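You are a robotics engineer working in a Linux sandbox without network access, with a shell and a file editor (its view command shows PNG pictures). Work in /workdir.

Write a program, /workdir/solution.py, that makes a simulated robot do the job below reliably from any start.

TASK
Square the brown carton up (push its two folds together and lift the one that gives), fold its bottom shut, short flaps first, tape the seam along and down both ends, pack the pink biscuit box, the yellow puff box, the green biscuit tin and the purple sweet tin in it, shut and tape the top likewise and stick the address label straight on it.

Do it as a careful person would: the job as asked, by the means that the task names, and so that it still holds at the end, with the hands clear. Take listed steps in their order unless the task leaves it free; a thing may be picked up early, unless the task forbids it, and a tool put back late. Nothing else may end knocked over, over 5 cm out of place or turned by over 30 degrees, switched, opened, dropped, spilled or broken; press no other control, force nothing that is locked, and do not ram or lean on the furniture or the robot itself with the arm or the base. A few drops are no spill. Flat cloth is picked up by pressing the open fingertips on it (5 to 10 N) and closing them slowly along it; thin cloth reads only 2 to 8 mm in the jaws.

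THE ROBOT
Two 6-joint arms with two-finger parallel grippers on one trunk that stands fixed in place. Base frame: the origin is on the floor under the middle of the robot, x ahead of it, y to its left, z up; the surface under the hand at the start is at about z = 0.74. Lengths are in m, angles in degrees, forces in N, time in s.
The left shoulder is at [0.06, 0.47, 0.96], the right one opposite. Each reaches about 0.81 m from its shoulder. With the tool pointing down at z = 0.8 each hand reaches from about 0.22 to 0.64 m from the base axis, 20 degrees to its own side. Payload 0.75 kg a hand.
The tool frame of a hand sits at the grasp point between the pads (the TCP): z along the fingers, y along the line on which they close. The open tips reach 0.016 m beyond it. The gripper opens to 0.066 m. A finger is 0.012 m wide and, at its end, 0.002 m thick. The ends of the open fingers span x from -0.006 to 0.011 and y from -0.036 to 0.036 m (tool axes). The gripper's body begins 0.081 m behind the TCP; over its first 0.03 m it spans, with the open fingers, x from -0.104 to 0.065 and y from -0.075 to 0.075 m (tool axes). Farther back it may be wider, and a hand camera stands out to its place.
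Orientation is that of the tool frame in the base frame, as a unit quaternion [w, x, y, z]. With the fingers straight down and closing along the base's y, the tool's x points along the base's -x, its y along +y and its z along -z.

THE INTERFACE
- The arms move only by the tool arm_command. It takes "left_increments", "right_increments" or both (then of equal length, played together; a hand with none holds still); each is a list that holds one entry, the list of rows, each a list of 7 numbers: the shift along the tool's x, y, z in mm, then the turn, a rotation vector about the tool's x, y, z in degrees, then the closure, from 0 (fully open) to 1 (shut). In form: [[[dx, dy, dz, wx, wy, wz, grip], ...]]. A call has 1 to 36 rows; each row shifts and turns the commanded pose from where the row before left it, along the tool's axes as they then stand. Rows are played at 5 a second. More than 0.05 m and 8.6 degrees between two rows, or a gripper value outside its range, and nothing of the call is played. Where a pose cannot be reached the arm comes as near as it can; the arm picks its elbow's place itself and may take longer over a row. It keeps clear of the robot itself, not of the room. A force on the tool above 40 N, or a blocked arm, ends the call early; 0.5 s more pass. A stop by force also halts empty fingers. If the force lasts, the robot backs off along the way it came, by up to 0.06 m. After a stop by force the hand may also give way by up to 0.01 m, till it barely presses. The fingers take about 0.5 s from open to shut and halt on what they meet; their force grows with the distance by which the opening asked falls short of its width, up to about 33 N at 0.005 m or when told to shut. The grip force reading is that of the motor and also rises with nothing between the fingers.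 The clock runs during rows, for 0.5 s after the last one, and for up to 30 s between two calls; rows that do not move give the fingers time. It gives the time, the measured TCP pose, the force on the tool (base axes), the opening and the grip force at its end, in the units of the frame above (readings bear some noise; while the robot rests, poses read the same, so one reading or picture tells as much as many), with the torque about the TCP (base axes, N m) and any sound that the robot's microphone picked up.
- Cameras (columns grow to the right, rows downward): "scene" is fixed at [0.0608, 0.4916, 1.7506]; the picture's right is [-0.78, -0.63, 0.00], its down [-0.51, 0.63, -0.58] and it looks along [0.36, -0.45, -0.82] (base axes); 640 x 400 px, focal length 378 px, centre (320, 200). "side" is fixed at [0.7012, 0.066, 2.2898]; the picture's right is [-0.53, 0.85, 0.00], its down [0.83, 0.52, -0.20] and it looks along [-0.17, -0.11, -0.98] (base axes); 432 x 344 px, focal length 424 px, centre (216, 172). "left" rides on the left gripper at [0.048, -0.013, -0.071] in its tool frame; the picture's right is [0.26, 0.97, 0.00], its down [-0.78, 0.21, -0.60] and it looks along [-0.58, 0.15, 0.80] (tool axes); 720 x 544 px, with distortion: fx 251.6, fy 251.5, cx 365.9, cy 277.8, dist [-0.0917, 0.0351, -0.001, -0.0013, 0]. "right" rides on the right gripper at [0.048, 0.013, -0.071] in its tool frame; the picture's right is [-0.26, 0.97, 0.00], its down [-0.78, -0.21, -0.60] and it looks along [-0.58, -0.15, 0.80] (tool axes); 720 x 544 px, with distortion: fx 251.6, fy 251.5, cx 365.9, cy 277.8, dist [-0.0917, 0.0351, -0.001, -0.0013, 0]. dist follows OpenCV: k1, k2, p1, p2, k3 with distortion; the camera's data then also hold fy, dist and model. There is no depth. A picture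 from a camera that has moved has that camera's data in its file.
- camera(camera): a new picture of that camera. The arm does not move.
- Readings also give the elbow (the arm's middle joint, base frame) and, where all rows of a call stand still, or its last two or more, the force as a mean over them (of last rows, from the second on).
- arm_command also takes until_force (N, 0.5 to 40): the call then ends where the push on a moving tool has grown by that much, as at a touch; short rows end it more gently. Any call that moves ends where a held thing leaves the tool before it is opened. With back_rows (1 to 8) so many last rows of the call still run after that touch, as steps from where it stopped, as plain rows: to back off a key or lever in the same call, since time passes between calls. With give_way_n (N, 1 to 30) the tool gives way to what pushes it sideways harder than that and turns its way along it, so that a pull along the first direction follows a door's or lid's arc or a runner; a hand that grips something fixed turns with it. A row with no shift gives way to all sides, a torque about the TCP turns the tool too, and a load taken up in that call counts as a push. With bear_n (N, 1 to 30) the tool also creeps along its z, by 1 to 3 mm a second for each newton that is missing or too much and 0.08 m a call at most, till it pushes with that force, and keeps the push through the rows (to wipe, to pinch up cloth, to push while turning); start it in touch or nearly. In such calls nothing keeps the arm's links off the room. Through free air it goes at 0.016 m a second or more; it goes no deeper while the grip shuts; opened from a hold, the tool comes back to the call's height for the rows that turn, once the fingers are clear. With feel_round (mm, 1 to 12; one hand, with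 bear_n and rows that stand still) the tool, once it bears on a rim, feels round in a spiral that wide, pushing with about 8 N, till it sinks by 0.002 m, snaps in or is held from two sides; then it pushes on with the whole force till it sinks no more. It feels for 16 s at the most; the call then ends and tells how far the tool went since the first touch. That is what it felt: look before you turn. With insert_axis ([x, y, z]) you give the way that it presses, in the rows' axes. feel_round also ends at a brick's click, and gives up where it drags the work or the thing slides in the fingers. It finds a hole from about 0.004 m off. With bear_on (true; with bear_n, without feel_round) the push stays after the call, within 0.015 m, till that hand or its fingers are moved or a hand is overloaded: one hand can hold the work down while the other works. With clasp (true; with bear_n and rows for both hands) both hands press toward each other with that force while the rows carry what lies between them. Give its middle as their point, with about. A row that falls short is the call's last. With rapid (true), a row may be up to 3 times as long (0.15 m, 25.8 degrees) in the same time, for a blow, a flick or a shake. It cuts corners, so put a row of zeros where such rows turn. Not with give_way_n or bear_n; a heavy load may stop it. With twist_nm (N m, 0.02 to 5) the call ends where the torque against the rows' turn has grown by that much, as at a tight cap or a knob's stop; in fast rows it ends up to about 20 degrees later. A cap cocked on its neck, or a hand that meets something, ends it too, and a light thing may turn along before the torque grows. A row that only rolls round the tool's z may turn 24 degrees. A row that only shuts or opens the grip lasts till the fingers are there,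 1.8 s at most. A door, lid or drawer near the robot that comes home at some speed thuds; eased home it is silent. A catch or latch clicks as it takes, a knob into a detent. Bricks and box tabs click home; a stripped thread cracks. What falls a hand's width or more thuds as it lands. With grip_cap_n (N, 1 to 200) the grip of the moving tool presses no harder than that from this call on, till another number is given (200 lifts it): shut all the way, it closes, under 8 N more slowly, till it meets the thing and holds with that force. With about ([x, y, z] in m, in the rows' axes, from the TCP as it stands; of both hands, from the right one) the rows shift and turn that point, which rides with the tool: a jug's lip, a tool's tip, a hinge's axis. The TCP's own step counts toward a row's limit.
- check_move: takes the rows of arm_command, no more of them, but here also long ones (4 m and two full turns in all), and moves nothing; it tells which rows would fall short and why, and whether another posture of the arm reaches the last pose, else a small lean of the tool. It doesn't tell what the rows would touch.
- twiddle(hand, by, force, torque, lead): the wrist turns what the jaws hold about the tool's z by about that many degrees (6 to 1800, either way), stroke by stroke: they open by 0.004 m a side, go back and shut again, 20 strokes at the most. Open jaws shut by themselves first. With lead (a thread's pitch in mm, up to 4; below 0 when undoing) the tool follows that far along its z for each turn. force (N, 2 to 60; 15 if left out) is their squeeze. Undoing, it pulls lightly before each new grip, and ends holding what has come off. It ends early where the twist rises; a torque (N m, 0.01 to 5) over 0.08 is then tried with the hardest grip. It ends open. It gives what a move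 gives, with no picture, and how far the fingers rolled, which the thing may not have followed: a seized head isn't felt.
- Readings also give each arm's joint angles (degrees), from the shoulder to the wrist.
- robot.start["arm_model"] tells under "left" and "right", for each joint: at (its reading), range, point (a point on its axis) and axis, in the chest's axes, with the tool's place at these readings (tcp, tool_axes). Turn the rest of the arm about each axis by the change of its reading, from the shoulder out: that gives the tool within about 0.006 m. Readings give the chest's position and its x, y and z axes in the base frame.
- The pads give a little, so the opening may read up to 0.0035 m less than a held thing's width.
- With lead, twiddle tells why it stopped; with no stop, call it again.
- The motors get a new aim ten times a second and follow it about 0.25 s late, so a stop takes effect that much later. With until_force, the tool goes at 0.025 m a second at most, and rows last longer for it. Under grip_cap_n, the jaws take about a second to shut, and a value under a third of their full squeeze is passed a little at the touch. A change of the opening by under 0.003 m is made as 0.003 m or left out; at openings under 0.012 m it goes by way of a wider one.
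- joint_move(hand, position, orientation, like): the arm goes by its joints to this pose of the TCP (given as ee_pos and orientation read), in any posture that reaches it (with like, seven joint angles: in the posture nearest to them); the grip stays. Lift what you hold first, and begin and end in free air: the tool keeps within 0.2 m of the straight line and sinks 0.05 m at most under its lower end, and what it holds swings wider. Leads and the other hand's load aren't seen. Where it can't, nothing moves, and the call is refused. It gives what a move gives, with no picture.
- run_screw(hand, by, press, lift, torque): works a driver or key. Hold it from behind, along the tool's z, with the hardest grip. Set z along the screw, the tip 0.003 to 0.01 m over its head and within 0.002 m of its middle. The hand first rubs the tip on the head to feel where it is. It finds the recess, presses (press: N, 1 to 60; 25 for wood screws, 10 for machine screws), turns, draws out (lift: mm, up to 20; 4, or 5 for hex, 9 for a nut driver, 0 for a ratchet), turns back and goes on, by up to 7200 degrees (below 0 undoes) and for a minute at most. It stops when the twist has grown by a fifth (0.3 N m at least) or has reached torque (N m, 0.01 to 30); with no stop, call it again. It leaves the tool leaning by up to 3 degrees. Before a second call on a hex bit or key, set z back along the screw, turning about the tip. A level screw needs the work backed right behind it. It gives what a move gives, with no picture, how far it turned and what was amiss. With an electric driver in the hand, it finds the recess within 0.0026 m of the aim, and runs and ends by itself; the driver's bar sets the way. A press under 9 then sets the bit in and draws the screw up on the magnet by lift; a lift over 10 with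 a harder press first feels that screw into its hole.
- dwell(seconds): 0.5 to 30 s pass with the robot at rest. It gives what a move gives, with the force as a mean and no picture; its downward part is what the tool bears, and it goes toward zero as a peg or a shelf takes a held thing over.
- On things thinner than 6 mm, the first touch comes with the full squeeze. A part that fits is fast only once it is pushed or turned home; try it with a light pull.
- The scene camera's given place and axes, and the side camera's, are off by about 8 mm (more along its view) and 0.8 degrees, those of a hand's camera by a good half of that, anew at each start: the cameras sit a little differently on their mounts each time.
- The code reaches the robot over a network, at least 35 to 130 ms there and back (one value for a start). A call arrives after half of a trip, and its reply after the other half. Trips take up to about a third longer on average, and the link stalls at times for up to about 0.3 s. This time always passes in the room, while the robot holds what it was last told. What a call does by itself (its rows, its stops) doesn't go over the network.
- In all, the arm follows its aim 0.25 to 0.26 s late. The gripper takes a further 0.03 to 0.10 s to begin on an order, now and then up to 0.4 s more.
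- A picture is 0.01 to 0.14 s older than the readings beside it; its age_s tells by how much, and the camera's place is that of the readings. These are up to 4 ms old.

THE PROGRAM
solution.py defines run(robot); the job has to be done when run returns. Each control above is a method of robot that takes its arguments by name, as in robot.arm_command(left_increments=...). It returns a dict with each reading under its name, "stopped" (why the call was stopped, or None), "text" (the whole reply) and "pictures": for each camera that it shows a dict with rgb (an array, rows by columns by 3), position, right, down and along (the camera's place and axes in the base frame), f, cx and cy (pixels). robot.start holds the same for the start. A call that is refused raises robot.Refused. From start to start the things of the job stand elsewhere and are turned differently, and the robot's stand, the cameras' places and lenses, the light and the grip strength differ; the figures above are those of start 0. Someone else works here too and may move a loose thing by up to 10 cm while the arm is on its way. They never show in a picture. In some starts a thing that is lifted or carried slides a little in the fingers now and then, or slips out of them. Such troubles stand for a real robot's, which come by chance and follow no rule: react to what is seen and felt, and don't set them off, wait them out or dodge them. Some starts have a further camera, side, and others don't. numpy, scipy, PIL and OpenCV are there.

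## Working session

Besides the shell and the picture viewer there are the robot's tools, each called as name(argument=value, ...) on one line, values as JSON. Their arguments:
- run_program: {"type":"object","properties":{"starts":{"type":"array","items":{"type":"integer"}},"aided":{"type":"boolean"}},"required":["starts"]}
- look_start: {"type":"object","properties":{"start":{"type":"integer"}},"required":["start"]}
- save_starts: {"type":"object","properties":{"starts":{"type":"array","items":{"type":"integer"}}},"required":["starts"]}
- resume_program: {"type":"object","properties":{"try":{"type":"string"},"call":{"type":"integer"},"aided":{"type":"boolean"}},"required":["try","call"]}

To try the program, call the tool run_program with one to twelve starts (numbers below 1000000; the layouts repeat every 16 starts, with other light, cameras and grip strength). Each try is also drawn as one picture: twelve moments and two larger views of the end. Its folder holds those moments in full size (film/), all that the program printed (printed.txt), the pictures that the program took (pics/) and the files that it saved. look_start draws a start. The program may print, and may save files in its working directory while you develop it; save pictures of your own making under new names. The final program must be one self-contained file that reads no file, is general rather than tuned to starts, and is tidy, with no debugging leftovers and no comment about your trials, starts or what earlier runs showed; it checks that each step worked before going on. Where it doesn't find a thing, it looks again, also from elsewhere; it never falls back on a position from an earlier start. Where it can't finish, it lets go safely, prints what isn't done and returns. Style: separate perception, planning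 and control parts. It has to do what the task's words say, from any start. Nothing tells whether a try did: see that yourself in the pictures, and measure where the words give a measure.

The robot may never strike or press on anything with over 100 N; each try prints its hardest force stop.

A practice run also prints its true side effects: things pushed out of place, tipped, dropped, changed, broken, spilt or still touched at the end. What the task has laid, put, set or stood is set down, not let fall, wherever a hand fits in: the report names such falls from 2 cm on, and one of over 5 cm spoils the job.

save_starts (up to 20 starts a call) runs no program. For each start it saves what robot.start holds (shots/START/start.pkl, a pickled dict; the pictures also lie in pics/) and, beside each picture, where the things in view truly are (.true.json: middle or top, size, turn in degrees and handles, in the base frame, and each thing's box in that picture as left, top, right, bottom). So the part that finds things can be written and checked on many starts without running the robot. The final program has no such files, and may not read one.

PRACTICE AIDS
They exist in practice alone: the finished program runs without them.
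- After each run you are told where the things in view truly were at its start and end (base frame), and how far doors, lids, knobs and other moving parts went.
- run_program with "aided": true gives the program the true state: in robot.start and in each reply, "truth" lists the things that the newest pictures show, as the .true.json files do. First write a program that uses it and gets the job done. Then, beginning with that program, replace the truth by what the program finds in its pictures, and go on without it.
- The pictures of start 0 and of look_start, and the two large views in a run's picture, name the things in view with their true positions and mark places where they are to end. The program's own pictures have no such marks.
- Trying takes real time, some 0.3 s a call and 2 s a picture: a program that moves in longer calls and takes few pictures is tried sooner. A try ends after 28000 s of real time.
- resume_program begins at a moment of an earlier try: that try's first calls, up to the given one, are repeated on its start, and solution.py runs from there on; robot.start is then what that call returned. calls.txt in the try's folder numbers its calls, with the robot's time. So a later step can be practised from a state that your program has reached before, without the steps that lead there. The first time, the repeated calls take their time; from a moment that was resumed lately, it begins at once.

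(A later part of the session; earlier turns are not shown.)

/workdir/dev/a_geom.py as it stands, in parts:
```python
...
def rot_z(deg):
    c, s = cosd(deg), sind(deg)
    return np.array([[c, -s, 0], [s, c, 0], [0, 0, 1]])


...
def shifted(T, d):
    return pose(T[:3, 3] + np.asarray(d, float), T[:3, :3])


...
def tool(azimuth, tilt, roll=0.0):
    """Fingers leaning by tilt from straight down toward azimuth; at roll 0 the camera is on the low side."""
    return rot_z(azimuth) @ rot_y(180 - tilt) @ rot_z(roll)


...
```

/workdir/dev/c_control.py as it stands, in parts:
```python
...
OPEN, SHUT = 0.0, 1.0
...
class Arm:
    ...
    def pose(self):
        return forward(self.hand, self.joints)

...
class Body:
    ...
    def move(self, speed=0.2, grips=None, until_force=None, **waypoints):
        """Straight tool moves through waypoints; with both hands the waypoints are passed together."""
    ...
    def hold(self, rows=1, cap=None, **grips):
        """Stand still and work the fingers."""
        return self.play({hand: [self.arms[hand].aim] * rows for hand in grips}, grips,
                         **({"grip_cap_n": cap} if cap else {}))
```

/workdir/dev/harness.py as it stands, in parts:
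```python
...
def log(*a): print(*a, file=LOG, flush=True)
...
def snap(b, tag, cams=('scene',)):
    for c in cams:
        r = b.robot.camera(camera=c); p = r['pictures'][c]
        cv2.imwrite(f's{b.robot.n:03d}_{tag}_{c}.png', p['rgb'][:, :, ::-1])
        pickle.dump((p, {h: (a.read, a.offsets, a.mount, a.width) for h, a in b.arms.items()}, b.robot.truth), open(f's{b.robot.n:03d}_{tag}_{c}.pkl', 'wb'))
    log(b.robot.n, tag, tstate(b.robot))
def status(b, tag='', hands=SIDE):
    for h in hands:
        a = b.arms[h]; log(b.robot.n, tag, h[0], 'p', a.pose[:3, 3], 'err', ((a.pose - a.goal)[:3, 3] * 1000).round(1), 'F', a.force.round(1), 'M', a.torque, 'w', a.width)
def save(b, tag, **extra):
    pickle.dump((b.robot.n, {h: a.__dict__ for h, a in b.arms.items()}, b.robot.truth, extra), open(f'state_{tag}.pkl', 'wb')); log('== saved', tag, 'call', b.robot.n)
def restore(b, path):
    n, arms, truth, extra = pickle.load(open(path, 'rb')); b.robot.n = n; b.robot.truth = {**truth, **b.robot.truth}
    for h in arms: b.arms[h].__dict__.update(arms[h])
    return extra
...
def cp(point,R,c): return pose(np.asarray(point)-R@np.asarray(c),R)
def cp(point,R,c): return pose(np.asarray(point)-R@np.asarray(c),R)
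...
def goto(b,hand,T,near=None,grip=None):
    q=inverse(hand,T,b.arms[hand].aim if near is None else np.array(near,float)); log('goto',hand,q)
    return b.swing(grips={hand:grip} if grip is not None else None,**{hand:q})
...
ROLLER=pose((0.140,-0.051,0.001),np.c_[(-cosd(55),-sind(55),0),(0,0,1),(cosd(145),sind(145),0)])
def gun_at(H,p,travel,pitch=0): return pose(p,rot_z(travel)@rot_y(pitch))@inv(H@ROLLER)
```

View /workdir/v/a.png

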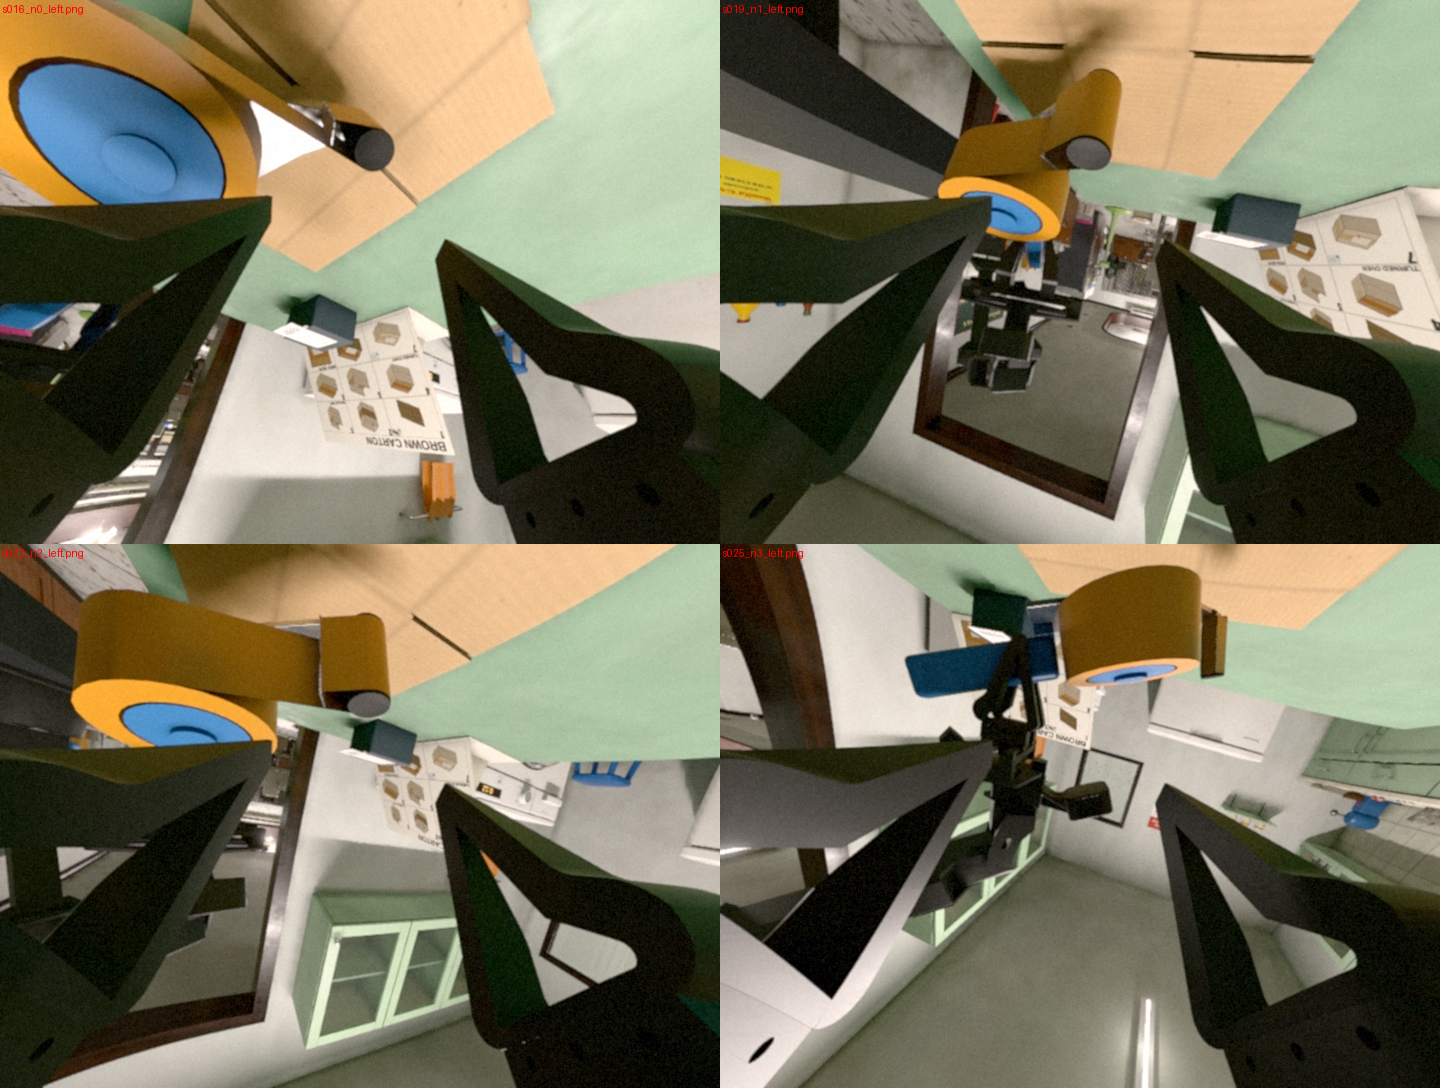

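```bash
cd /workdir/dev; cat > e3.py <<'EOF'
def gun_true(b):
    t=b.robot.truth['blue tape gun']; return pose(t['centre'],rot_z(t['yaw']))
def experiment(b):
    H=restore(b,'../025_start2/state_above.pkl')['H']; L,R=b.arms['left'],b.arms['right']
    y=-0.10; z=0.752+0.012-0.005
    def rep(tag):
        status(b,tag,['right']); snap(b,tag,['left']); log('  gun-model',((gun_true(b)-R.pose@H)[:3,3]*1000).round(1),'roller',(R.pose@H@ROLLER)[:3,3])
    b.move(0.05,right=gun_at(H,(0.55,y,z+0.006),180)); rep('near')
    R.push=np.array([0,0,-6.]); b.move(0.02,right=gun_at(H,(0.55,y,z),180)); rep('touch')
    for x in (0.53,0.48,0.42):
        b.move(0.04,right=gun_at(H,(x,y,z),180)); rep(f'x{x*100:.0f}')
    save(b,'laid',H=H); R.push=np.zeros(3)
    b.move(0.04,right=gun_at(H,(0.39,y,z+0.015),180)); rep('lift')
    for p in (-30,-60,-80):
        b.move(0.04,right=gun_at(H,(0.38,y,z+0.012),180,p)); rep(f'p{-p}')
    b.move(0.04,right=gun_at(H,(0.34,y,z+0.02),180,-85)); rep('pull')
    log(b.robot.truth.keys())
EOF
grep -n "gun_true\|ROLLER\|def gun_at" harness.py; ./mk e3.py
```

```text
71:def gun_true(b):
73:ROLLER=pose((0.140,-0.051,0.001),np.c_[(-cosd(55),-sind(55),0),(0,0,1),(cosd(145),sind(145),0)])
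74:def gun_at(H,p,travel,pitch=0): return pose(p,rot_z(travel)@rot_y(pitch))@inv(H@ROLLER)
```

resume_program(try="025_start2", call=28, aided=true)

```text
start 2: the program ran to its end; ended at 67 s after 20 calls; force stops 0; side effects: post carton left is still touched; post carton left top is still touched; post gun is still touched; picture: runs/026_start2/film.png
truly, at the start (base frame, m): brown carton middle [0.45, 0.045, 0.742], turned -90.0 degrees; pink biscuit box middle [0.372, 0.39, 0.766], turned -90.0 degrees; brown carton inside top [0.407, 0.045, 0.818], turned -90.0 degrees; yellow puff box middle [0.468, 0.39, 0.766], turned -90.0 degrees; green biscuit tin middle [0.372, 0.282, 0.766], turned -90.0 degrees; purple sweet tin middle [0.468, 0.282, 0.766], turned -90.0 degrees; address label middle [0.654, -0.345, 0.815], turned -90.0 degrees; order board middle [0.42, 0.345, 0.744], turned -90.0 degrees; brown carton back bottom flap middle [0.363, -0.105, 0.751], turned to 0.0 degrees (shut 90.0, open 0.0); brown carton front bottom flap middle [0.363, 0.045, 0.742], turned to 0.0 degrees (shut 90.0, open 0.0); brown carton left bottom flap middle [0.367, 0.08, 0.748], turned to 0.0 degrees (shut 90.0, open 0.0); brown carton right bottom flap middle [0.367, -0.14, 0.744], turned to -0.0 degrees (shut 90.0, open 0.0); brown carton back wall middle [0.45, -0.105, 0.751], turned to 178.0 degrees (shut 90.0, open 0.0); brown carton left wall middle [0.45, 0.08, 0.748], turned to 2.0 degrees (shut 90.0, open 0.0); brown carton right wall middle [0.45, -0.14, 0.744], turned to 2.0 degrees (shut 90.0, open 0.0); brown carton back top flap middle [0.536, -0.105, 0.751], turned to 0.0 degrees (shut 90.0, open 0.0)
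truly, at the end (base frame, m): pink biscuit box middle [0.372, 0.39, 0.766], turned -90.0 degrees; brown carton inside top [0.407, 0.045, 0.818], turned -90.0 degrees; yellow puff box middle [0.468, 0.39, 0.766], turned -90.0 degrees; green biscuit tin middle [0.372, 0.282, 0.766], turned -90.0 degrees; purple sweet tin middle [0.468, 0.282, 0.766], turned -90.0 degrees; address label middle [0.654, -0.345, 0.815], turned -90.0 degrees; brown carton left wall middle [0.45, 0.08, 0.748], turned to 2.0 degrees (shut 90.0, open 0.0); blue tape gun middle [0.487, -0.098, 0.838], turned 179.0 degrees; brown carton left top flap middle [0.532, 0.08, 0.748], turned to 0.3 degrees (shut 90.0, open 0.0); brown carton front top flap middle [0.536, 0.045, 0.742], turned to 0.0 degrees (shut 90.0, open 0.0); brown carton left bottom flap middle [0.367, 0.08, 0.748], turned to 0.0 degrees (shut 90.0, open 0.0); brown carton front bottom flap middle [0.363, 0.045, 0.742], turned to 0.0 degrees (shut 90.0, open 0.0); brown carton back top flap middle [0.536, -0.105, 0.751], turned to 0.5 degrees (shut 90.0, open 0.0); brown carton back wall middle [0.45, -0.105, 0.751], turned to 178.0 degrees (shut 90.0, open 0.0); brown carton right wall middle [0.45, -0.14, 0.744], turned to 2.0 degrees (shut 90.0, open 0.0); brown carton back bottom flap middle [0.363, -0.105, 0.751], turned to 0.0 degrees (shut 90.0, open 0.0)
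truly, parts that move: brown carton back bottom flap turns from 90 (shut) to 0 (open) degrees: 0 at the start, 0 to 0 on the way, 0 at the end; brown carton front bottom flap turns from 90 (shut) to 0 (open) degrees: 0 at the start, 0 to 0 on the way, 0 at the end; brown carton left bottom flap turns from 90 (shut) to 0 (open) degrees: 0 at the start, 0 to 0 on the way, 0 at the end; brown carton right bottom flap turns from 90 (shut) to 0 (open) degrees: -0 at the start, -0 to -0 on the way, -0 at the end; brown carton back wall turns from 90 (shut) to 0 (open) degrees: 178 at the start, 178 to 178 on the way, 178 at the end; brown carton left wall turns from 90 (shut) to 0 (open) degrees: 2 at the start, 2 to 2 on the way, 2 at the end; brown carton right wall turns from 90 (shut) to 0 (open) degrees: 2 at the start, 2 to 2 on the way, 2 at the end; brown carton back top flap turns from 90 (shut) to 0 (open) degrees: 0 at the start, 0 to 0.5 on the way, 0.5 at the end
```

```bash
cd /workdir; dev/last "s0*_left.png" -c 3 -s 0.7 | cut -c1-220
```

```text
026_start2/
29 near r p [ 0.473 -0.1    0.93 ] err [-1.6 -1.  -1.9] F [-4.6 -2.3 -0.6] M [-0.17  0.14 -0.02] w 0.0218
30 near carton [0.45, 0.045, 0.742] yaw -90.0 tilt 0 bbf=0 btf=0 bw=178 fbf=0 ftf=0 lbf=0 ltf=0 lw=2 rbf~-0 rtf~-0 rw~2 
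  gun-model [-1.4  3.8  3.6] roller [ 0.546 -0.1    0.762]
31 touch r p [ 0.475 -0.099  0.927] err [-0.2 -0.1  0.9] F [-5.1 -2.8  5.9] M [-0.2  -0.26 -0.07] w 0.0218
32 touch carton [0.45, 0.045, 0.742] yaw -90.0 tilt 0 bbf=0 btf=0 bw=178 fbf=0 ftf=0 lbf=0 ltf=0 lw=2 rbf~-0 rtf~-0 rw~2 
  gun-model [-0.8  3.8  3.4] roller [ 0.554 -0.099  0.762]
33 x53 r p [ 0.457 -0.1    0.927] err [ 1.9 -1.2  0.7] F [ 5.5  1.9 -2.2] M [-0.12 -0.31  0.02] w 0.0218
34 x53 carton [0.45, 0.045, 0.742] yaw -90.0 tilt 0 bbf=0 btf=0 bw=178 fbf=0 ftf=0 lbf=0 ltf=0 lw=2 rbf~-0 rtf~-0 rw~2 
  gun-model [-1.   4.1  3.4] roller [ 0.536 -0.101  0.762]
35 x48 r p [ 0.408 -0.1    0.927] err [ 2.5 -1.1  0.6] F [ 4.4  2.5 -1.8] M [-0.14 -0.31  0.  ] w 0.0218
36 x48 carton [0.45, 0.045, 0.742] yaw -90.0 tilt 0 bbf=0 btf=0 bw=178 fbf=0 ftf=0 lbf=0 ltf=0 lw=2 rbf~-0 rtf~-0 rw~2 
  gun-model [-0.8  3.2  3.2] roller [ 0.488 -0.101  0.762]
37 x42 r p [ 0.347 -0.1    0.927] err [ 1.9 -0.7  1. ] F [ 3.5  2.7 -2.7] M [-0.11 -0.26  0.03] w 0.0218
38 x42 carton [0.45, 0.045, 0.742] yaw -90.0 tilt 0 bbf=0 btf=0 bw=178 fbf=0 ftf=0 lbf=0 ltf=0 lw=2 rbf~-0 rtf~-0 rw~2 
  gun-model [-1.1  2.7  4. ] roller [ 0.427 -0.1    0.762]
== saved laid call 38
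39 lift r p [ 0.315 -0.099  0.939] err [-0.5  0.  -2.1] F [ 3.9  1.9 -8.7] M [0.06 0.23 0.06] w 0.0218
40 lift carton [0.45, 0.045, 0.742] yaw -90.0 tilt 0 bbf=0 btf=0 bw=178 fbf=0 ftf=0 lbf=0 ltf=0 lw=2 rbf~-0 rtf~-0 rw~2 
  gun-model [-1.5  1.9  3. ] roller [ 0.386 -0.1    0.77 ]
41 p30 r p [ 0.396 -0.1    0.95 ] err [-2.8 -0.3 -3.6] F [-2.9 -1.8 -2.4] M [0.11 0.13 0.04] w 0.0218
42 p30 carton [0.45, 0.045, 0.742] yaw -90.0 tilt 0 bbf=0 btf=0 bw=178 fbf=0 ftf=-0 lbf=0 ltf=0 lw=2 rbf~-0 rtf~-0 rw~2 
  gun-model [0.7 3.3 3.9] roller [ 0.375 -0.101  0.768]
43 p60 r p [ 0.484 -0.101  0.916] err [-2.9 -2.  -3.1] F [-5.  -1.6 -1.2] M [-0.05 -0.05 -0.07] w 0.0218
44 p60 carton [0.45, 0.045, 0.742] yaw -90.0 tilt 0 bbf=0 btf=0 bw=178 fbf=0 ftf=-0 lbf=0 ltf=0 lw=2 rbf~-0 rtf~-0 rw~2 
  gun-model [1.6 3.9 3.7] roller [ 0.377 -0.103  0.768]
45 p80 r p [ 0.531 -0.1    0.875] err [-0.5 -0.8  1.7] F [-5.9 -2.3  2.9] M [-0.32  0.17 -0.05] w 0.0218
46 p80 carton [0.45, 0.045, 0.742] yaw -90.0 tilt 0 bbf=0 btf=0 bw=178 fbf=0 ftf=0 lbf=0 ltf=0 lw=2 rbf~-0 rtf~-0 rw~2 
  gun-model [1.9 4.4 3.2] roller [ 0.378 -0.1    0.774]
47 pull r p [ 0.504 -0.102  0.874] err [ 3.9 -3.1  5.5] F [ 5.9  2.6 -4.2] M [-0.1  -0.19  0.1 ] w 0.0218
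48 pull carton [0.45, 0.045, 0.742] yaw -90.0 tilt 0 bbf=0 btf=0 bw=178 fbf=0 ftf=0 lbf=0 ltf=0 lw=2 rbf~-0 rtf~-0 rw~2 
  gun-model [2.2 3.5 3. ] roller [ 0.346 -0.101  0.781]
dict_keys(['brown carton', 'pink biscuit box', 'brown carton inside', 'yellow puff box', 'green biscuit tin', 'purple sweet tin', 'address label', 'order board', 'brown carton back bottom flap', 'brown carton front botto
```

View /workdir/v/a.png

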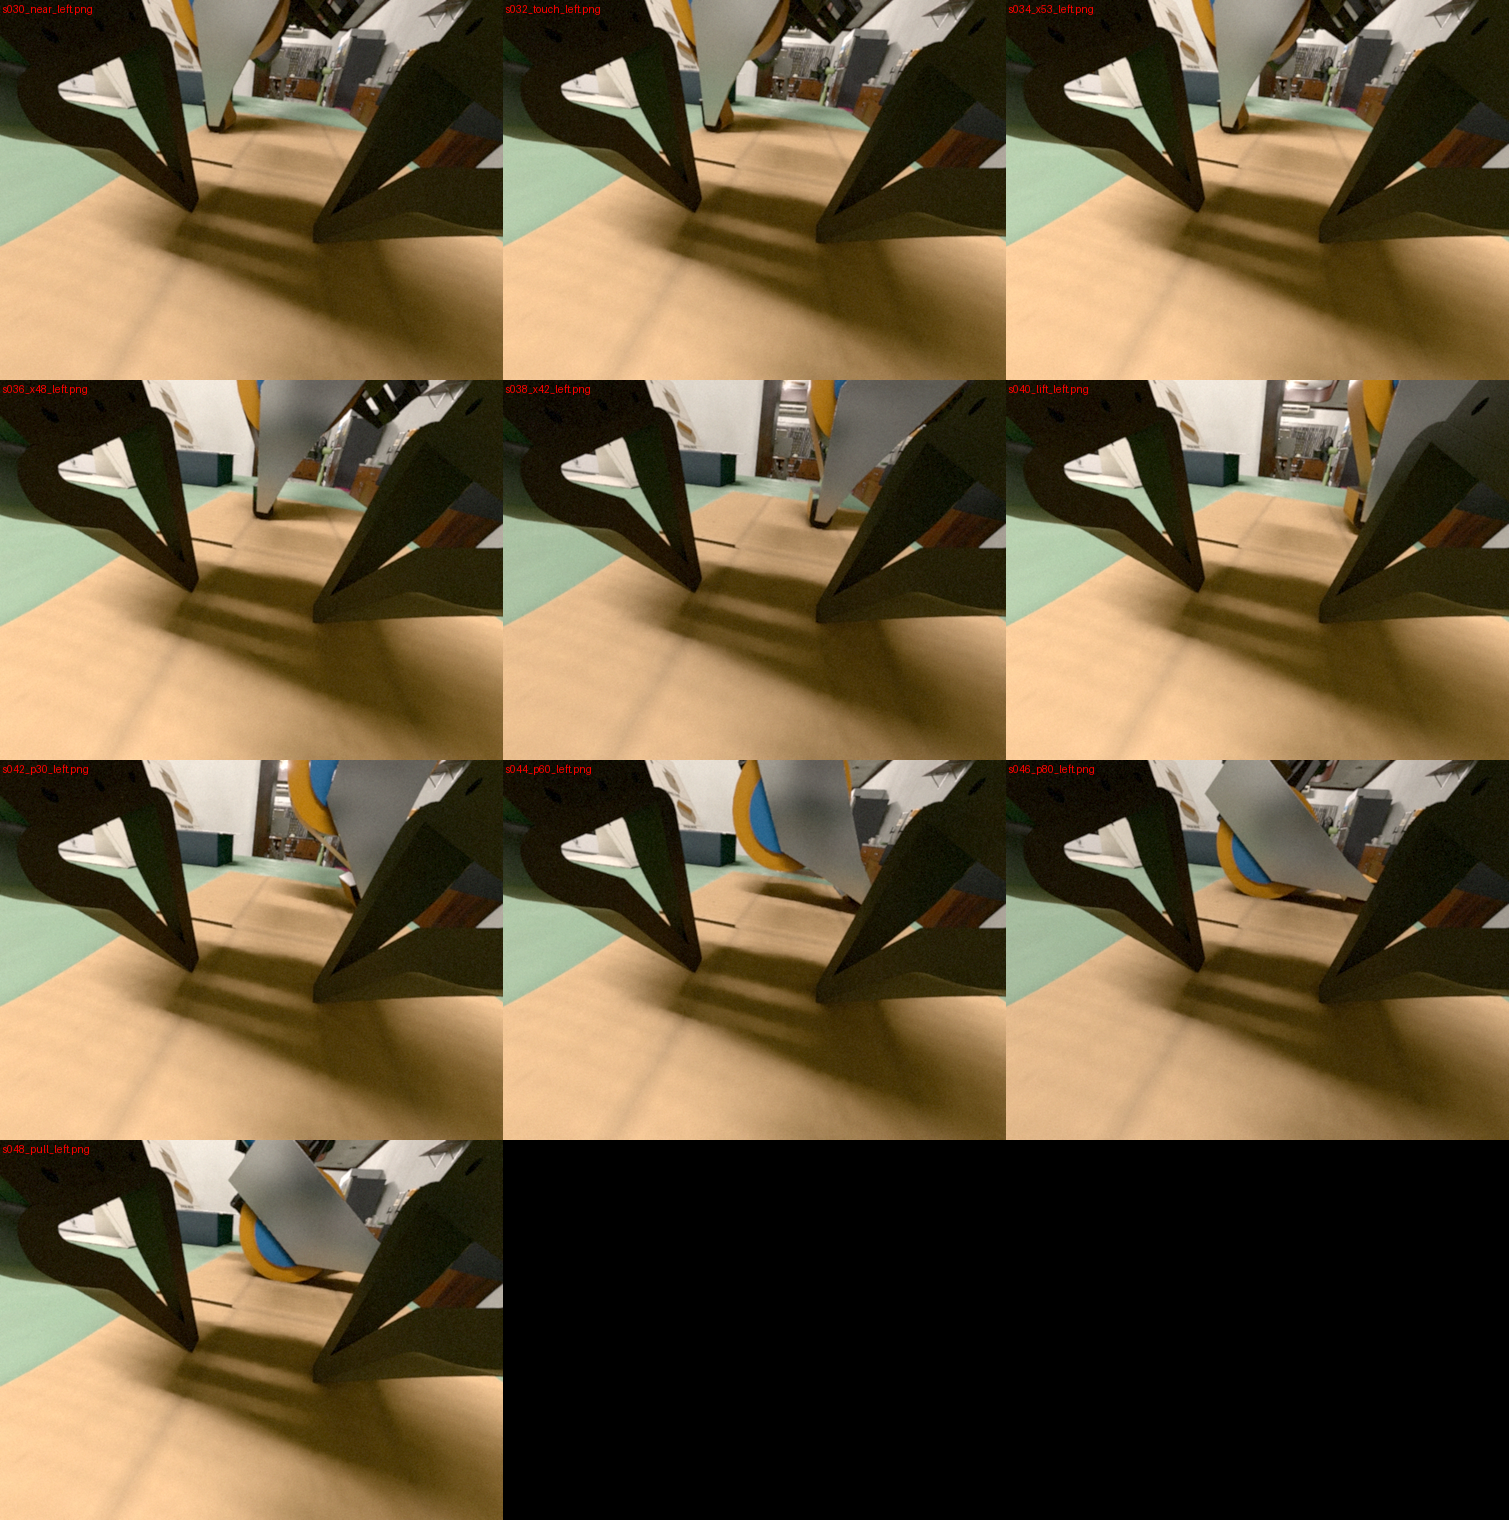

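```bash
cd /workdir/dev; cat > e3.py <<'EOF'
def experiment(b):
    H=restore(b,'../025_start2/state_above.pkl')['H']; L,R=b.arms['left'],b.arms['right']
    y=-0.10; z=0.762
    def rep(tag):
        status(b,tag,['right']); snap(b,tag,['left'])
    b.move(0.05,right=gun_at(H,(0.50,y,z+0.006),180))
    for pitch,f in ((0,14),(-35,10),(25,10)):
        R.push=np.zeros(3); b.move(0.05,right=gun_at(H,(0.50,y,z+0.01),180,pitch))
        R.push=np.array([0,0,-f]); b.move(0.02,right=gun_at(H,(0.50,y,z-0.002),180,pitch)); b.hold(8,right=SHUT); status(b,'press',['right'])
        b.move(0.03,right=gun_at(H,(0.44,y,z-0.002),180,pitch)); rep(f'fwd{pitch}')
        b.move(0.03,right=gun_at(H,(0.50,y,z-0.002),180,pitch)); rep(f'back{pitch}')
        R.push=np.zeros(3); b.move(0.05,right=gun_at(H,(0.50,y,z+0.02),180,pitch))
    rep('up')
EOF
./mk e3.py
```

```text
(no output)
```

resume_program(try="025_start2", call=28, aided=true)

```text
start 2: the program ran to its end; ended at 88 s after 26 calls; force stops 0; side effects: post carton left is still touched; post carton left top is still touched; post gun is still touched; picture: runs/027_start2/film.png
truly, at the start (base frame, m): brown carton middle [0.45, 0.045, 0.742], turned -90.0 degrees; pink biscuit box middle [0.372, 0.39, 0.766], turned -90.0 degrees; brown carton inside top [0.407, 0.045, 0.818], turned -90.0 degrees; yellow puff box middle [0.468, 0.39, 0.766], turned -90.0 degrees; green biscuit tin middle [0.372, 0.282, 0.766], turned -90.0 degrees; purple sweet tin middle [0.468, 0.282, 0.766], turned -90.0 degrees; address label middle [0.654, -0.345, 0.815], turned -90.0 degrees; order board middle [0.42, 0.345, 0.744], turned -90.0 degrees; brown carton back bottom flap middle [0.363, -0.105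, 0.751], turned to 0.0 degrees (shut 90.0, open 0.0); brown carton front bottom flap middle [0.363, 0.045, 0.742], turned to 0.0 degrees (shut 90.0, open 0.0); brown carton left bottom flap middle [0.367, 0.08, 0.748], turned to 0.0 degrees (shut 90.0, open 0.0); brown carton right bottom flap middle [0.367, -0.14, 0.744], turned to -0.0 degrees (shut 90.0, open 0.0); brown carton back wall middle [0.45, -0.105, 0.751], turned to 178.0 degrees (shut 90.0, open 0.0); brown carton left wall middle [0.45, 0.08, 0.748], turned to 2.0 degrees (shut 90.0, open 0.0); brown carton right wall middle [0.45, -0.14, 0.744], turned to 2.0 degrees (shut 90.0, open 0.0); brown carton back top flap middle [0.536, -0.105, 0.751], turned to 0.0 degrees (shut 90.0, open 0.0)
truly, at the end (base frame, m): pink biscuit box middle [0.372, 0.39, 0.766], turned -90.0 degrees; brown carton inside top [0.407, 0.045, 0.818], turned -90.0 degrees; yellow puff box middle [0.468, 0.39, 0.766], turned -90.0 degrees; green biscuit tin middle [0.372, 0.282, 0.766], turned -90.0 degrees; purple sweet tin middle [0.468, 0.282, 0.766], turned -90.0 degrees; address label middle [0.654, -0.345, 0.815], turned -90.0 degrees; brown carton left wall middle [0.45, 0.08, 0.748], turned to 2.0 degrees (shut 90.0, open 0.0); blue tape gun middle [0.4, -0.097, 0.896], turned 0.0 degrees; brown carton left top flap middle [0.532, 0.08, 0.748], turned to 0.3 degrees (shut 90.0, open 0.0); brown carton front top flap middle [0.536, 0.045, 0.742], turned to 0.0 degrees (shut 90.0, open 0.0); brown carton left bottom flap middle [0.367, 0.08, 0.748], turned to 0.0 degrees (shut 90.0, open 0.0); brown carton front bottom flap middle [0.363, 0.045, 0.742], turned to 0.0 degrees (shut 90.0, open 0.0); brown carton back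 bottom flap middle [0.363, -0.105, 0.751], turned to 0.0 degrees (shut 90.0, open 0.0); brown carton back wall middle [0.45, -0.105, 0.751], turned to 178.0 degrees (shut 90.0, open 0.0); brown carton back top flap middle [0.536, -0.105, 0.751], turned to 0.5 degrees (shut 90.0, open 0.0); brown carton right wall middle [0.45, -0.14, 0.744], turned to 2.0 degrees (shut 90.0, open 0.0)
truly, parts that move: brown carton back bottom flap turns from 90 (shut) to 0 (open) degrees: 0 at the start, 0 to 0 on the way, 0 at the end; brown carton front bottom flap turns from 90 (shut) to 0 (open) degrees: 0 at the start, 0 to 0 on the way, 0 at the end; brown carton left bottom flap turns from 90 (shut) to 0 (open) degrees: 0 at the start, 0 to 0 on the way, 0 at the end; brown carton right bottom flap turns from 90 (shut) to 0 (open) degrees: -0 at the start, -0 to -0 on the way, -0 at the end; brown carton back wall turns from 90 (shut) to 0 (open) degrees: 178 at the start, 178 to 178 on the way, 178 at the end; brown carton left wall turns from 90 (shut) to 0 (open) degrees: 2 at the start, 2 to 2 on the way, 2 at the end; brown carton right wall turns from 90 (shut) to 0 (open) degrees: 2 at the start, 2 to 2 on the way, 2 at the end; brown carton back top flap turns from 90 (shut) to 0 (open) degrees: 0 at the start, 0 to 0.5 on the way, 0.5 at the end
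```

```bash
cd /workdir; dev/last "s0*_left.png" -c 4 -s 1 --crop 150,250,560,544 | cut -c1-220 | grep -v carton
```

```text
027_start2/
32 press r p [ 0.423 -0.099  0.924] err [-1.7  0.4 -3.1] F [-3.6 -1.8  8.7] M [-0.18 -0.51 -0.06] w 0.0218
33 fwd0 r p [ 0.367 -0.101  0.924] err [ 1.5 -2.  -2.9] F [ 4.5  1.9 -0.7] M [-0.04 -0.47  0.02] w 0.0218
35 back0 r p [ 0.421 -0.097  0.923] err [-4.   2.1 -4. ] F [-4.1 -1.8  7.8] M [ 0.16 -0.57  0.02] w 0.0218
40 press r p [ 0.535 -0.101  0.94 ] err [ 0.9 -1.6  0.2] F [-3.5 -1.   7.9] M [-0.12  0.37 -0.09] w 0.0218
41 fwd-35 r p [ 0.477 -0.102  0.941] err [ 2.5 -2.4  0.8] F [5.1 2.3 0.7] M [-0.22  0.25  0.01] w 0.0218
43 back-35 r p [ 0.53  -0.097  0.937] err [-4.2  2.6 -2.4] F [-6.5 -1.3  6.6] M [0.12 0.76 0.03] w 0.0218
48 press r p [ 0.359 -0.1    0.876] err [-2.9 -1.  -4.2] F [-2.9 -1.6  3.4] M [ 0.02 -0.36 -0.04] w 0.0218
49 fwd25 r p [ 0.301 -0.101  0.877] err [-0.2 -1.8 -3.4] F [ 2.8  2.6 -3.8] M [-0.04 -0.33  0.  ] w 0.0218
51 back25 r p [ 0.357 -0.099  0.875] err [-4.7 -0.1 -5. ] F [-2.5 -2.2  3. ] M [ 0.14 -0.46  0.  ] w 0.0218
53 up r p [ 0.36  -0.099  0.9  ] err [-1.8  0.2 -2.3] F [ 3.1  2.5 -9.3] M [0.11 0.24 0.01] w 0.0218
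```

View /workdir/v/a.png

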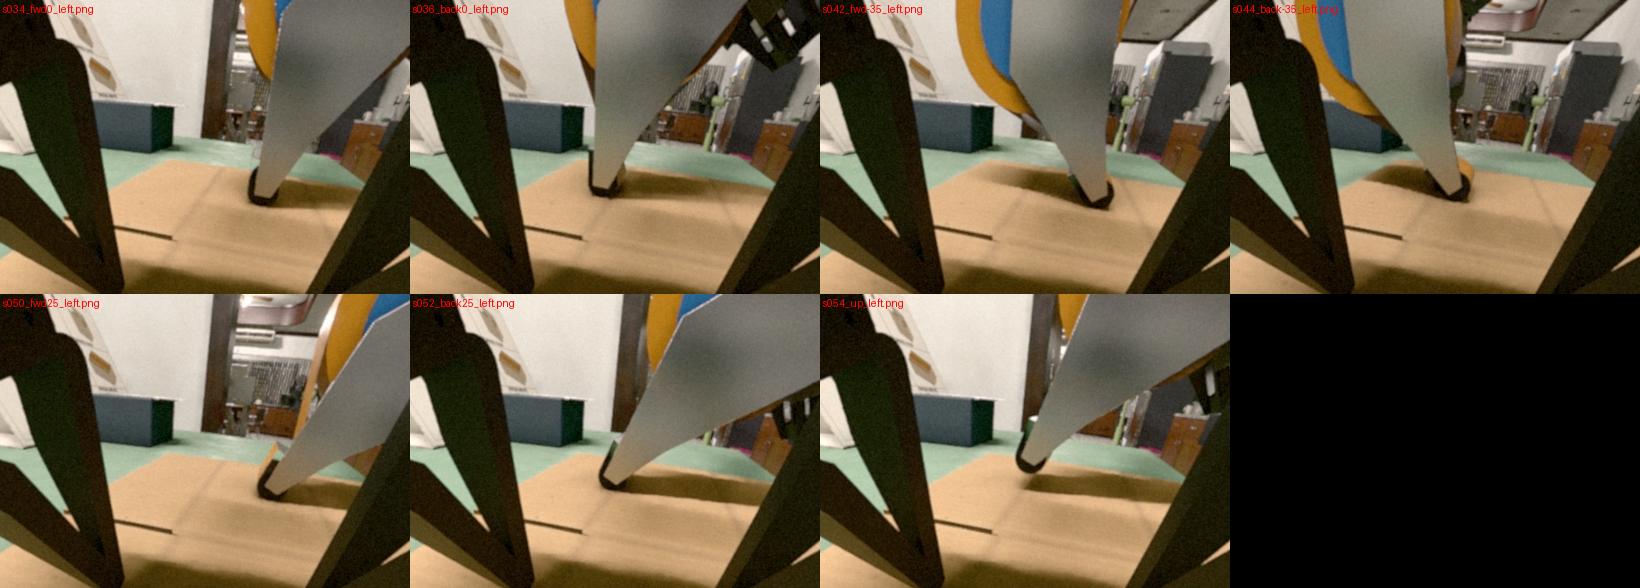

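```bash
cd /workdir/dev; cat > e3.py <<'EOF'
def experiment(b):
    H=restore(b,'../025_start2/state_above.pkl')['H']; L,R=b.arms['left'],b.arms['right']
    y=0.078; z=0.759
    def rep(tag):
        status(b,tag,['right']); snap(b,tag,['left'])
    L.push=np.zeros(3); b.move(0.1,left=shifted(L.goal,(0,0,0.06)))
    goto(b,'left',cp((0.45,0.19,0.86),tool(-90,45),(0,0,0.016)))
    b.move(0.1,right=gun_at(H,(0.46,y,z+0.03),180))
    for pitch,f in ((0,8),(-30,8)):
        R.push=np.zeros(3); b.move(0.05,right=gun_at(H,(0.46,y,z+0.01),180,pitch))
        R.push=np.array([0,0,-f]); b.move(0.02,right=gun_at(H,(0.46,y,z-0.002),180,pitch)); b.hold(4,right=SHUT); status(b,'press',['right'])
        b.move(0.03,right=gun_at(H,(0.42,y,z-0.002),180,pitch)); rep(f'fwd{pitch}')
        b.move(0.03,right=gun_at(H,(0.37,y,z-0.002),180,pitch)); rep(f'fwdd{pitch}')
        R.push=np.zeros(3); b.move(0.05,right=gun_at(H,(0.37,y,z+0.02),180,pitch))
    rep('up')
EOF
./mk e3.py
```

```text
(no output)
```

resume_program(try="025_start2", call=28, aided=true)

```text
start 2: the program ran to its end; ended at 74 s after 20 calls; force stops 0; side effects: post gun is still touched; picture: runs/028_start2/film.png
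truly, at the start (base frame, m): brown carton middle [0.45, 0.045, 0.742], turned -90.0 degrees; pink biscuit box middle [0.372, 0.39, 0.766], turned -90.0 degrees; brown carton inside top [0.407, 0.045, 0.818], turned -90.0 degrees; yellow puff box middle [0.468, 0.39, 0.766], turned -90.0 degrees; green biscuit tin middle [0.372, 0.282, 0.766], turned -90.0 degrees; purple sweet tin middle [0.468, 0.282, 0.766], turned -90.0 degrees; address label middle [0.654, -0.345, 0.815], turned -90.0 degrees; order board middle [0.42, 0.345, 0.744], turned -90.0 degrees; brown carton back bottom flap middle [0.363, -0.105, 0.751], turned to 0.0 degrees (shut 90.0, open 0.0); brown carton front bottom flap middle [0.363, 0.045, 0.742], turned to 0.0 degrees (shut 90.0, open 0.0); brown carton left bottom flap middle [0.367, 0.08, 0.748], turned to 0.0 degrees (shut 90.0, open 0.0); brown carton right bottom flap middle [0.367, -0.14, 0.744], turned to -0.0 degrees (shut 90.0, open 0.0); brown carton back wall middle [0.45, -0.105, 0.751], turned to 178.0 degrees (shut 90.0, open 0.0); brown carton left wall middle [0.45, 0.08, 0.748], turned to 2.0 degrees (shut 90.0, open 0.0); brown carton right wall middle [0.45, -0.14, 0.744], turned to 2.0 degrees (shut 90.0, open 0.0); brown carton back top flap middle [0.536, -0.105, 0.751], turned to 0.0 degrees (shut 90.0, open 0.0)
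truly, at the end (base frame, m): brown carton middle [0.448, 0.046, 0.742], turned -90.0 degrees; pink biscuit box middle [0.372, 0.39, 0.766], turned -90.0 degrees; brown carton inside top [0.406, 0.046, 0.818], turned -90.0 degrees; yellow puff box middle [0.468, 0.39, 0.766], turned -90.0 degrees; green biscuit tin middle [0.372, 0.282, 0.766], turned -90.0 degrees; address label middle [0.654, -0.345, 0.815], turned -90.0 degrees; blue tape gun middle [0.406, 0.081, 0.92], turned -9.0 degrees; brown carton left wall middle [0.448, 0.082, 0.748], turned to 2.0 degrees (shut 90.0, open 0.0); brown carton left top flap middle [0.53, 0.082, 0.748], turned to 0.3 degrees (shut 90.0, open 0.0); brown carton left bottom flap middle [0.365, 0.081, 0.748], turned to 0.4 degrees (shut 90.0, open 0.0); order board middle [0.42, 0.345, 0.744], turned -90.0 degrees; brown carton front top flap middle [0.534, 0.047, 0.742], turned to 0.0 degrees (shut 90.0, open 0.0); brown carton front bottom flap middle [0.361, 0.046, 0.742], turned to 0.0 degrees (shut 90.0, open 0.0); brown carton back bottom flap middle [0.362, -0.104, 0.751], turned to 0.0 degrees (shut 90.0, open 0.0); brown carton back wall middle [0.449, -0.103, 0.751], turned to 178.0 degrees (shut 90.0, open 0.0); brown carton right bottom flap middle [0.367, -0.139, 0.744], turned to -0.0 degrees (shut 90.0, open 0.0)
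truly, parts that move: brown carton back bottom flap turns from 90 (shut) to 0 (open) degrees: 0 at the start, 0 to 0 on the way, 0 at the end; brown carton front bottom flap turns from 90 (shut) to 0 (open) degrees: 0 at the start, 0 to 0 on the way, 0 at the end; brown carton left bottom flap turns from 90 (shut) to 0 (open) degrees: 0 at the start, 0 to 0.4 on the way, 0.4 at the end; brown carton right bottom flap turns from 90 (shut) to 0 (open) degrees: -0 at the start, -0 to -0 on the way, -0 at the end; brown carton back wall turns from 90 (shut) to 0 (open) degrees: 178 at the start, 178 to 178 on the way, 178 at the end; brown carton left wall turns from 90 (shut) to 0 (open) degrees: 2 at the start, 2 to 2 on the way, 2 at the end; brown carton right wall turns from 90 (shut) to 0 (open) degrees: 2 at the start, 2 to 2 on the way, 2 at the end; brown carton back top flap turns from 90 (shut) to 0 (open) degrees: 0 at the start, 0 to 0 on the way, 0 at the end
```

```bash
cd /workdir; dev/last "s0*_left.png" -c 3 -s 0.7 | cut -c1-220
```

```text
028_start2/
goto left [  18.073   25.011  105.222   59.362   51.378 -111.729]
34 press r p [0.383 0.08  0.924] err [-2.1  1.3 -0.1] F [-1.5 -1.7  4.4] M [-0.16 -0.32  0.  ] w 0.0218
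35 fwd0 r p [0.347 0.079 0.924] err [ 2.1  0.4 -0.7] F [ 3.3  4.5 -2.3] M [-0.11 -0.39  0.04] w 0.0218
36 fwd0 carton [0.448, 0.046, 0.742] yaw -90.0 tilt 0 bbf=0 btf~0 bw=178 fbf=0 ftf=0 lbf=0 ltf=0 lw=2 rbf=-0 rtf~-0 rw~2 
37 fwdd0 r p [0.297 0.078 0.924] err [ 1.5 -0.5 -0.4] F [ 3.3  3.9 -0.5] M [-0.1  -0.32 -0.04] w 0.0218
38 fwdd0 carton [0.448, 0.046, 0.742] yaw -90.0 tilt 0 bbf=0 btf~0 bw~178 fbf=0 ftf=0 lbf=0 ltf=0 lw=2 rbf=-0 rtf~-0 rw~2 
42 press r p [0.48  0.078 0.941] err [ 1.7 -0.5  1.9] F [-4.1 -3.8  7. ] M [-0.2   0.29 -0.06] w 0.0218
43 fwd-30 r p [0.442 0.078 0.941] err [ 3.5 -0.6  2.3] F [ 5.6  4.7 -0.6] M [-0.09  0.11 -0.07] w 0.0218
44 fwd-30 carton [0.448, 0.046, 0.742] yaw -90.0 tilt 0 bbf=0 btf~0 bw=178 fbf=0 ftf=0 lbf=0 ltf=0 lw=2 rbf~-0 rtf~-0 rw~2 
45 fwdd-30 r p [0.391 0.078 0.941] err [ 2.7 -0.6  2. ] F [5.2 3.9 0.6] M [-0.18  0.15 -0.04] w 0.0218
46 fwdd-30 carton [0.448, 0.046, 0.742] yaw -90.0 tilt 0 bbf=0 btf~0 bw=178 fbf=0 ftf=0 lbf=0 ltf=0 lw=2 rbf~-0 rtf~-0 rw~2 
47 up r p [0.388 0.079 0.955] err [-1.2  0.4 -6.5] F [ 4.4  4.2 -7.4] M [0.12 0.12 0.05] w 0.0218
48 up carton [0.448, 0.046, 0.742] yaw -90.0 tilt 0 bbf=0 btf~0 bw=178 fbf=0 ftf=0 lbf=0 ltf=0 lw=2 rbf~-0 rtf~-0 rw~2 
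```

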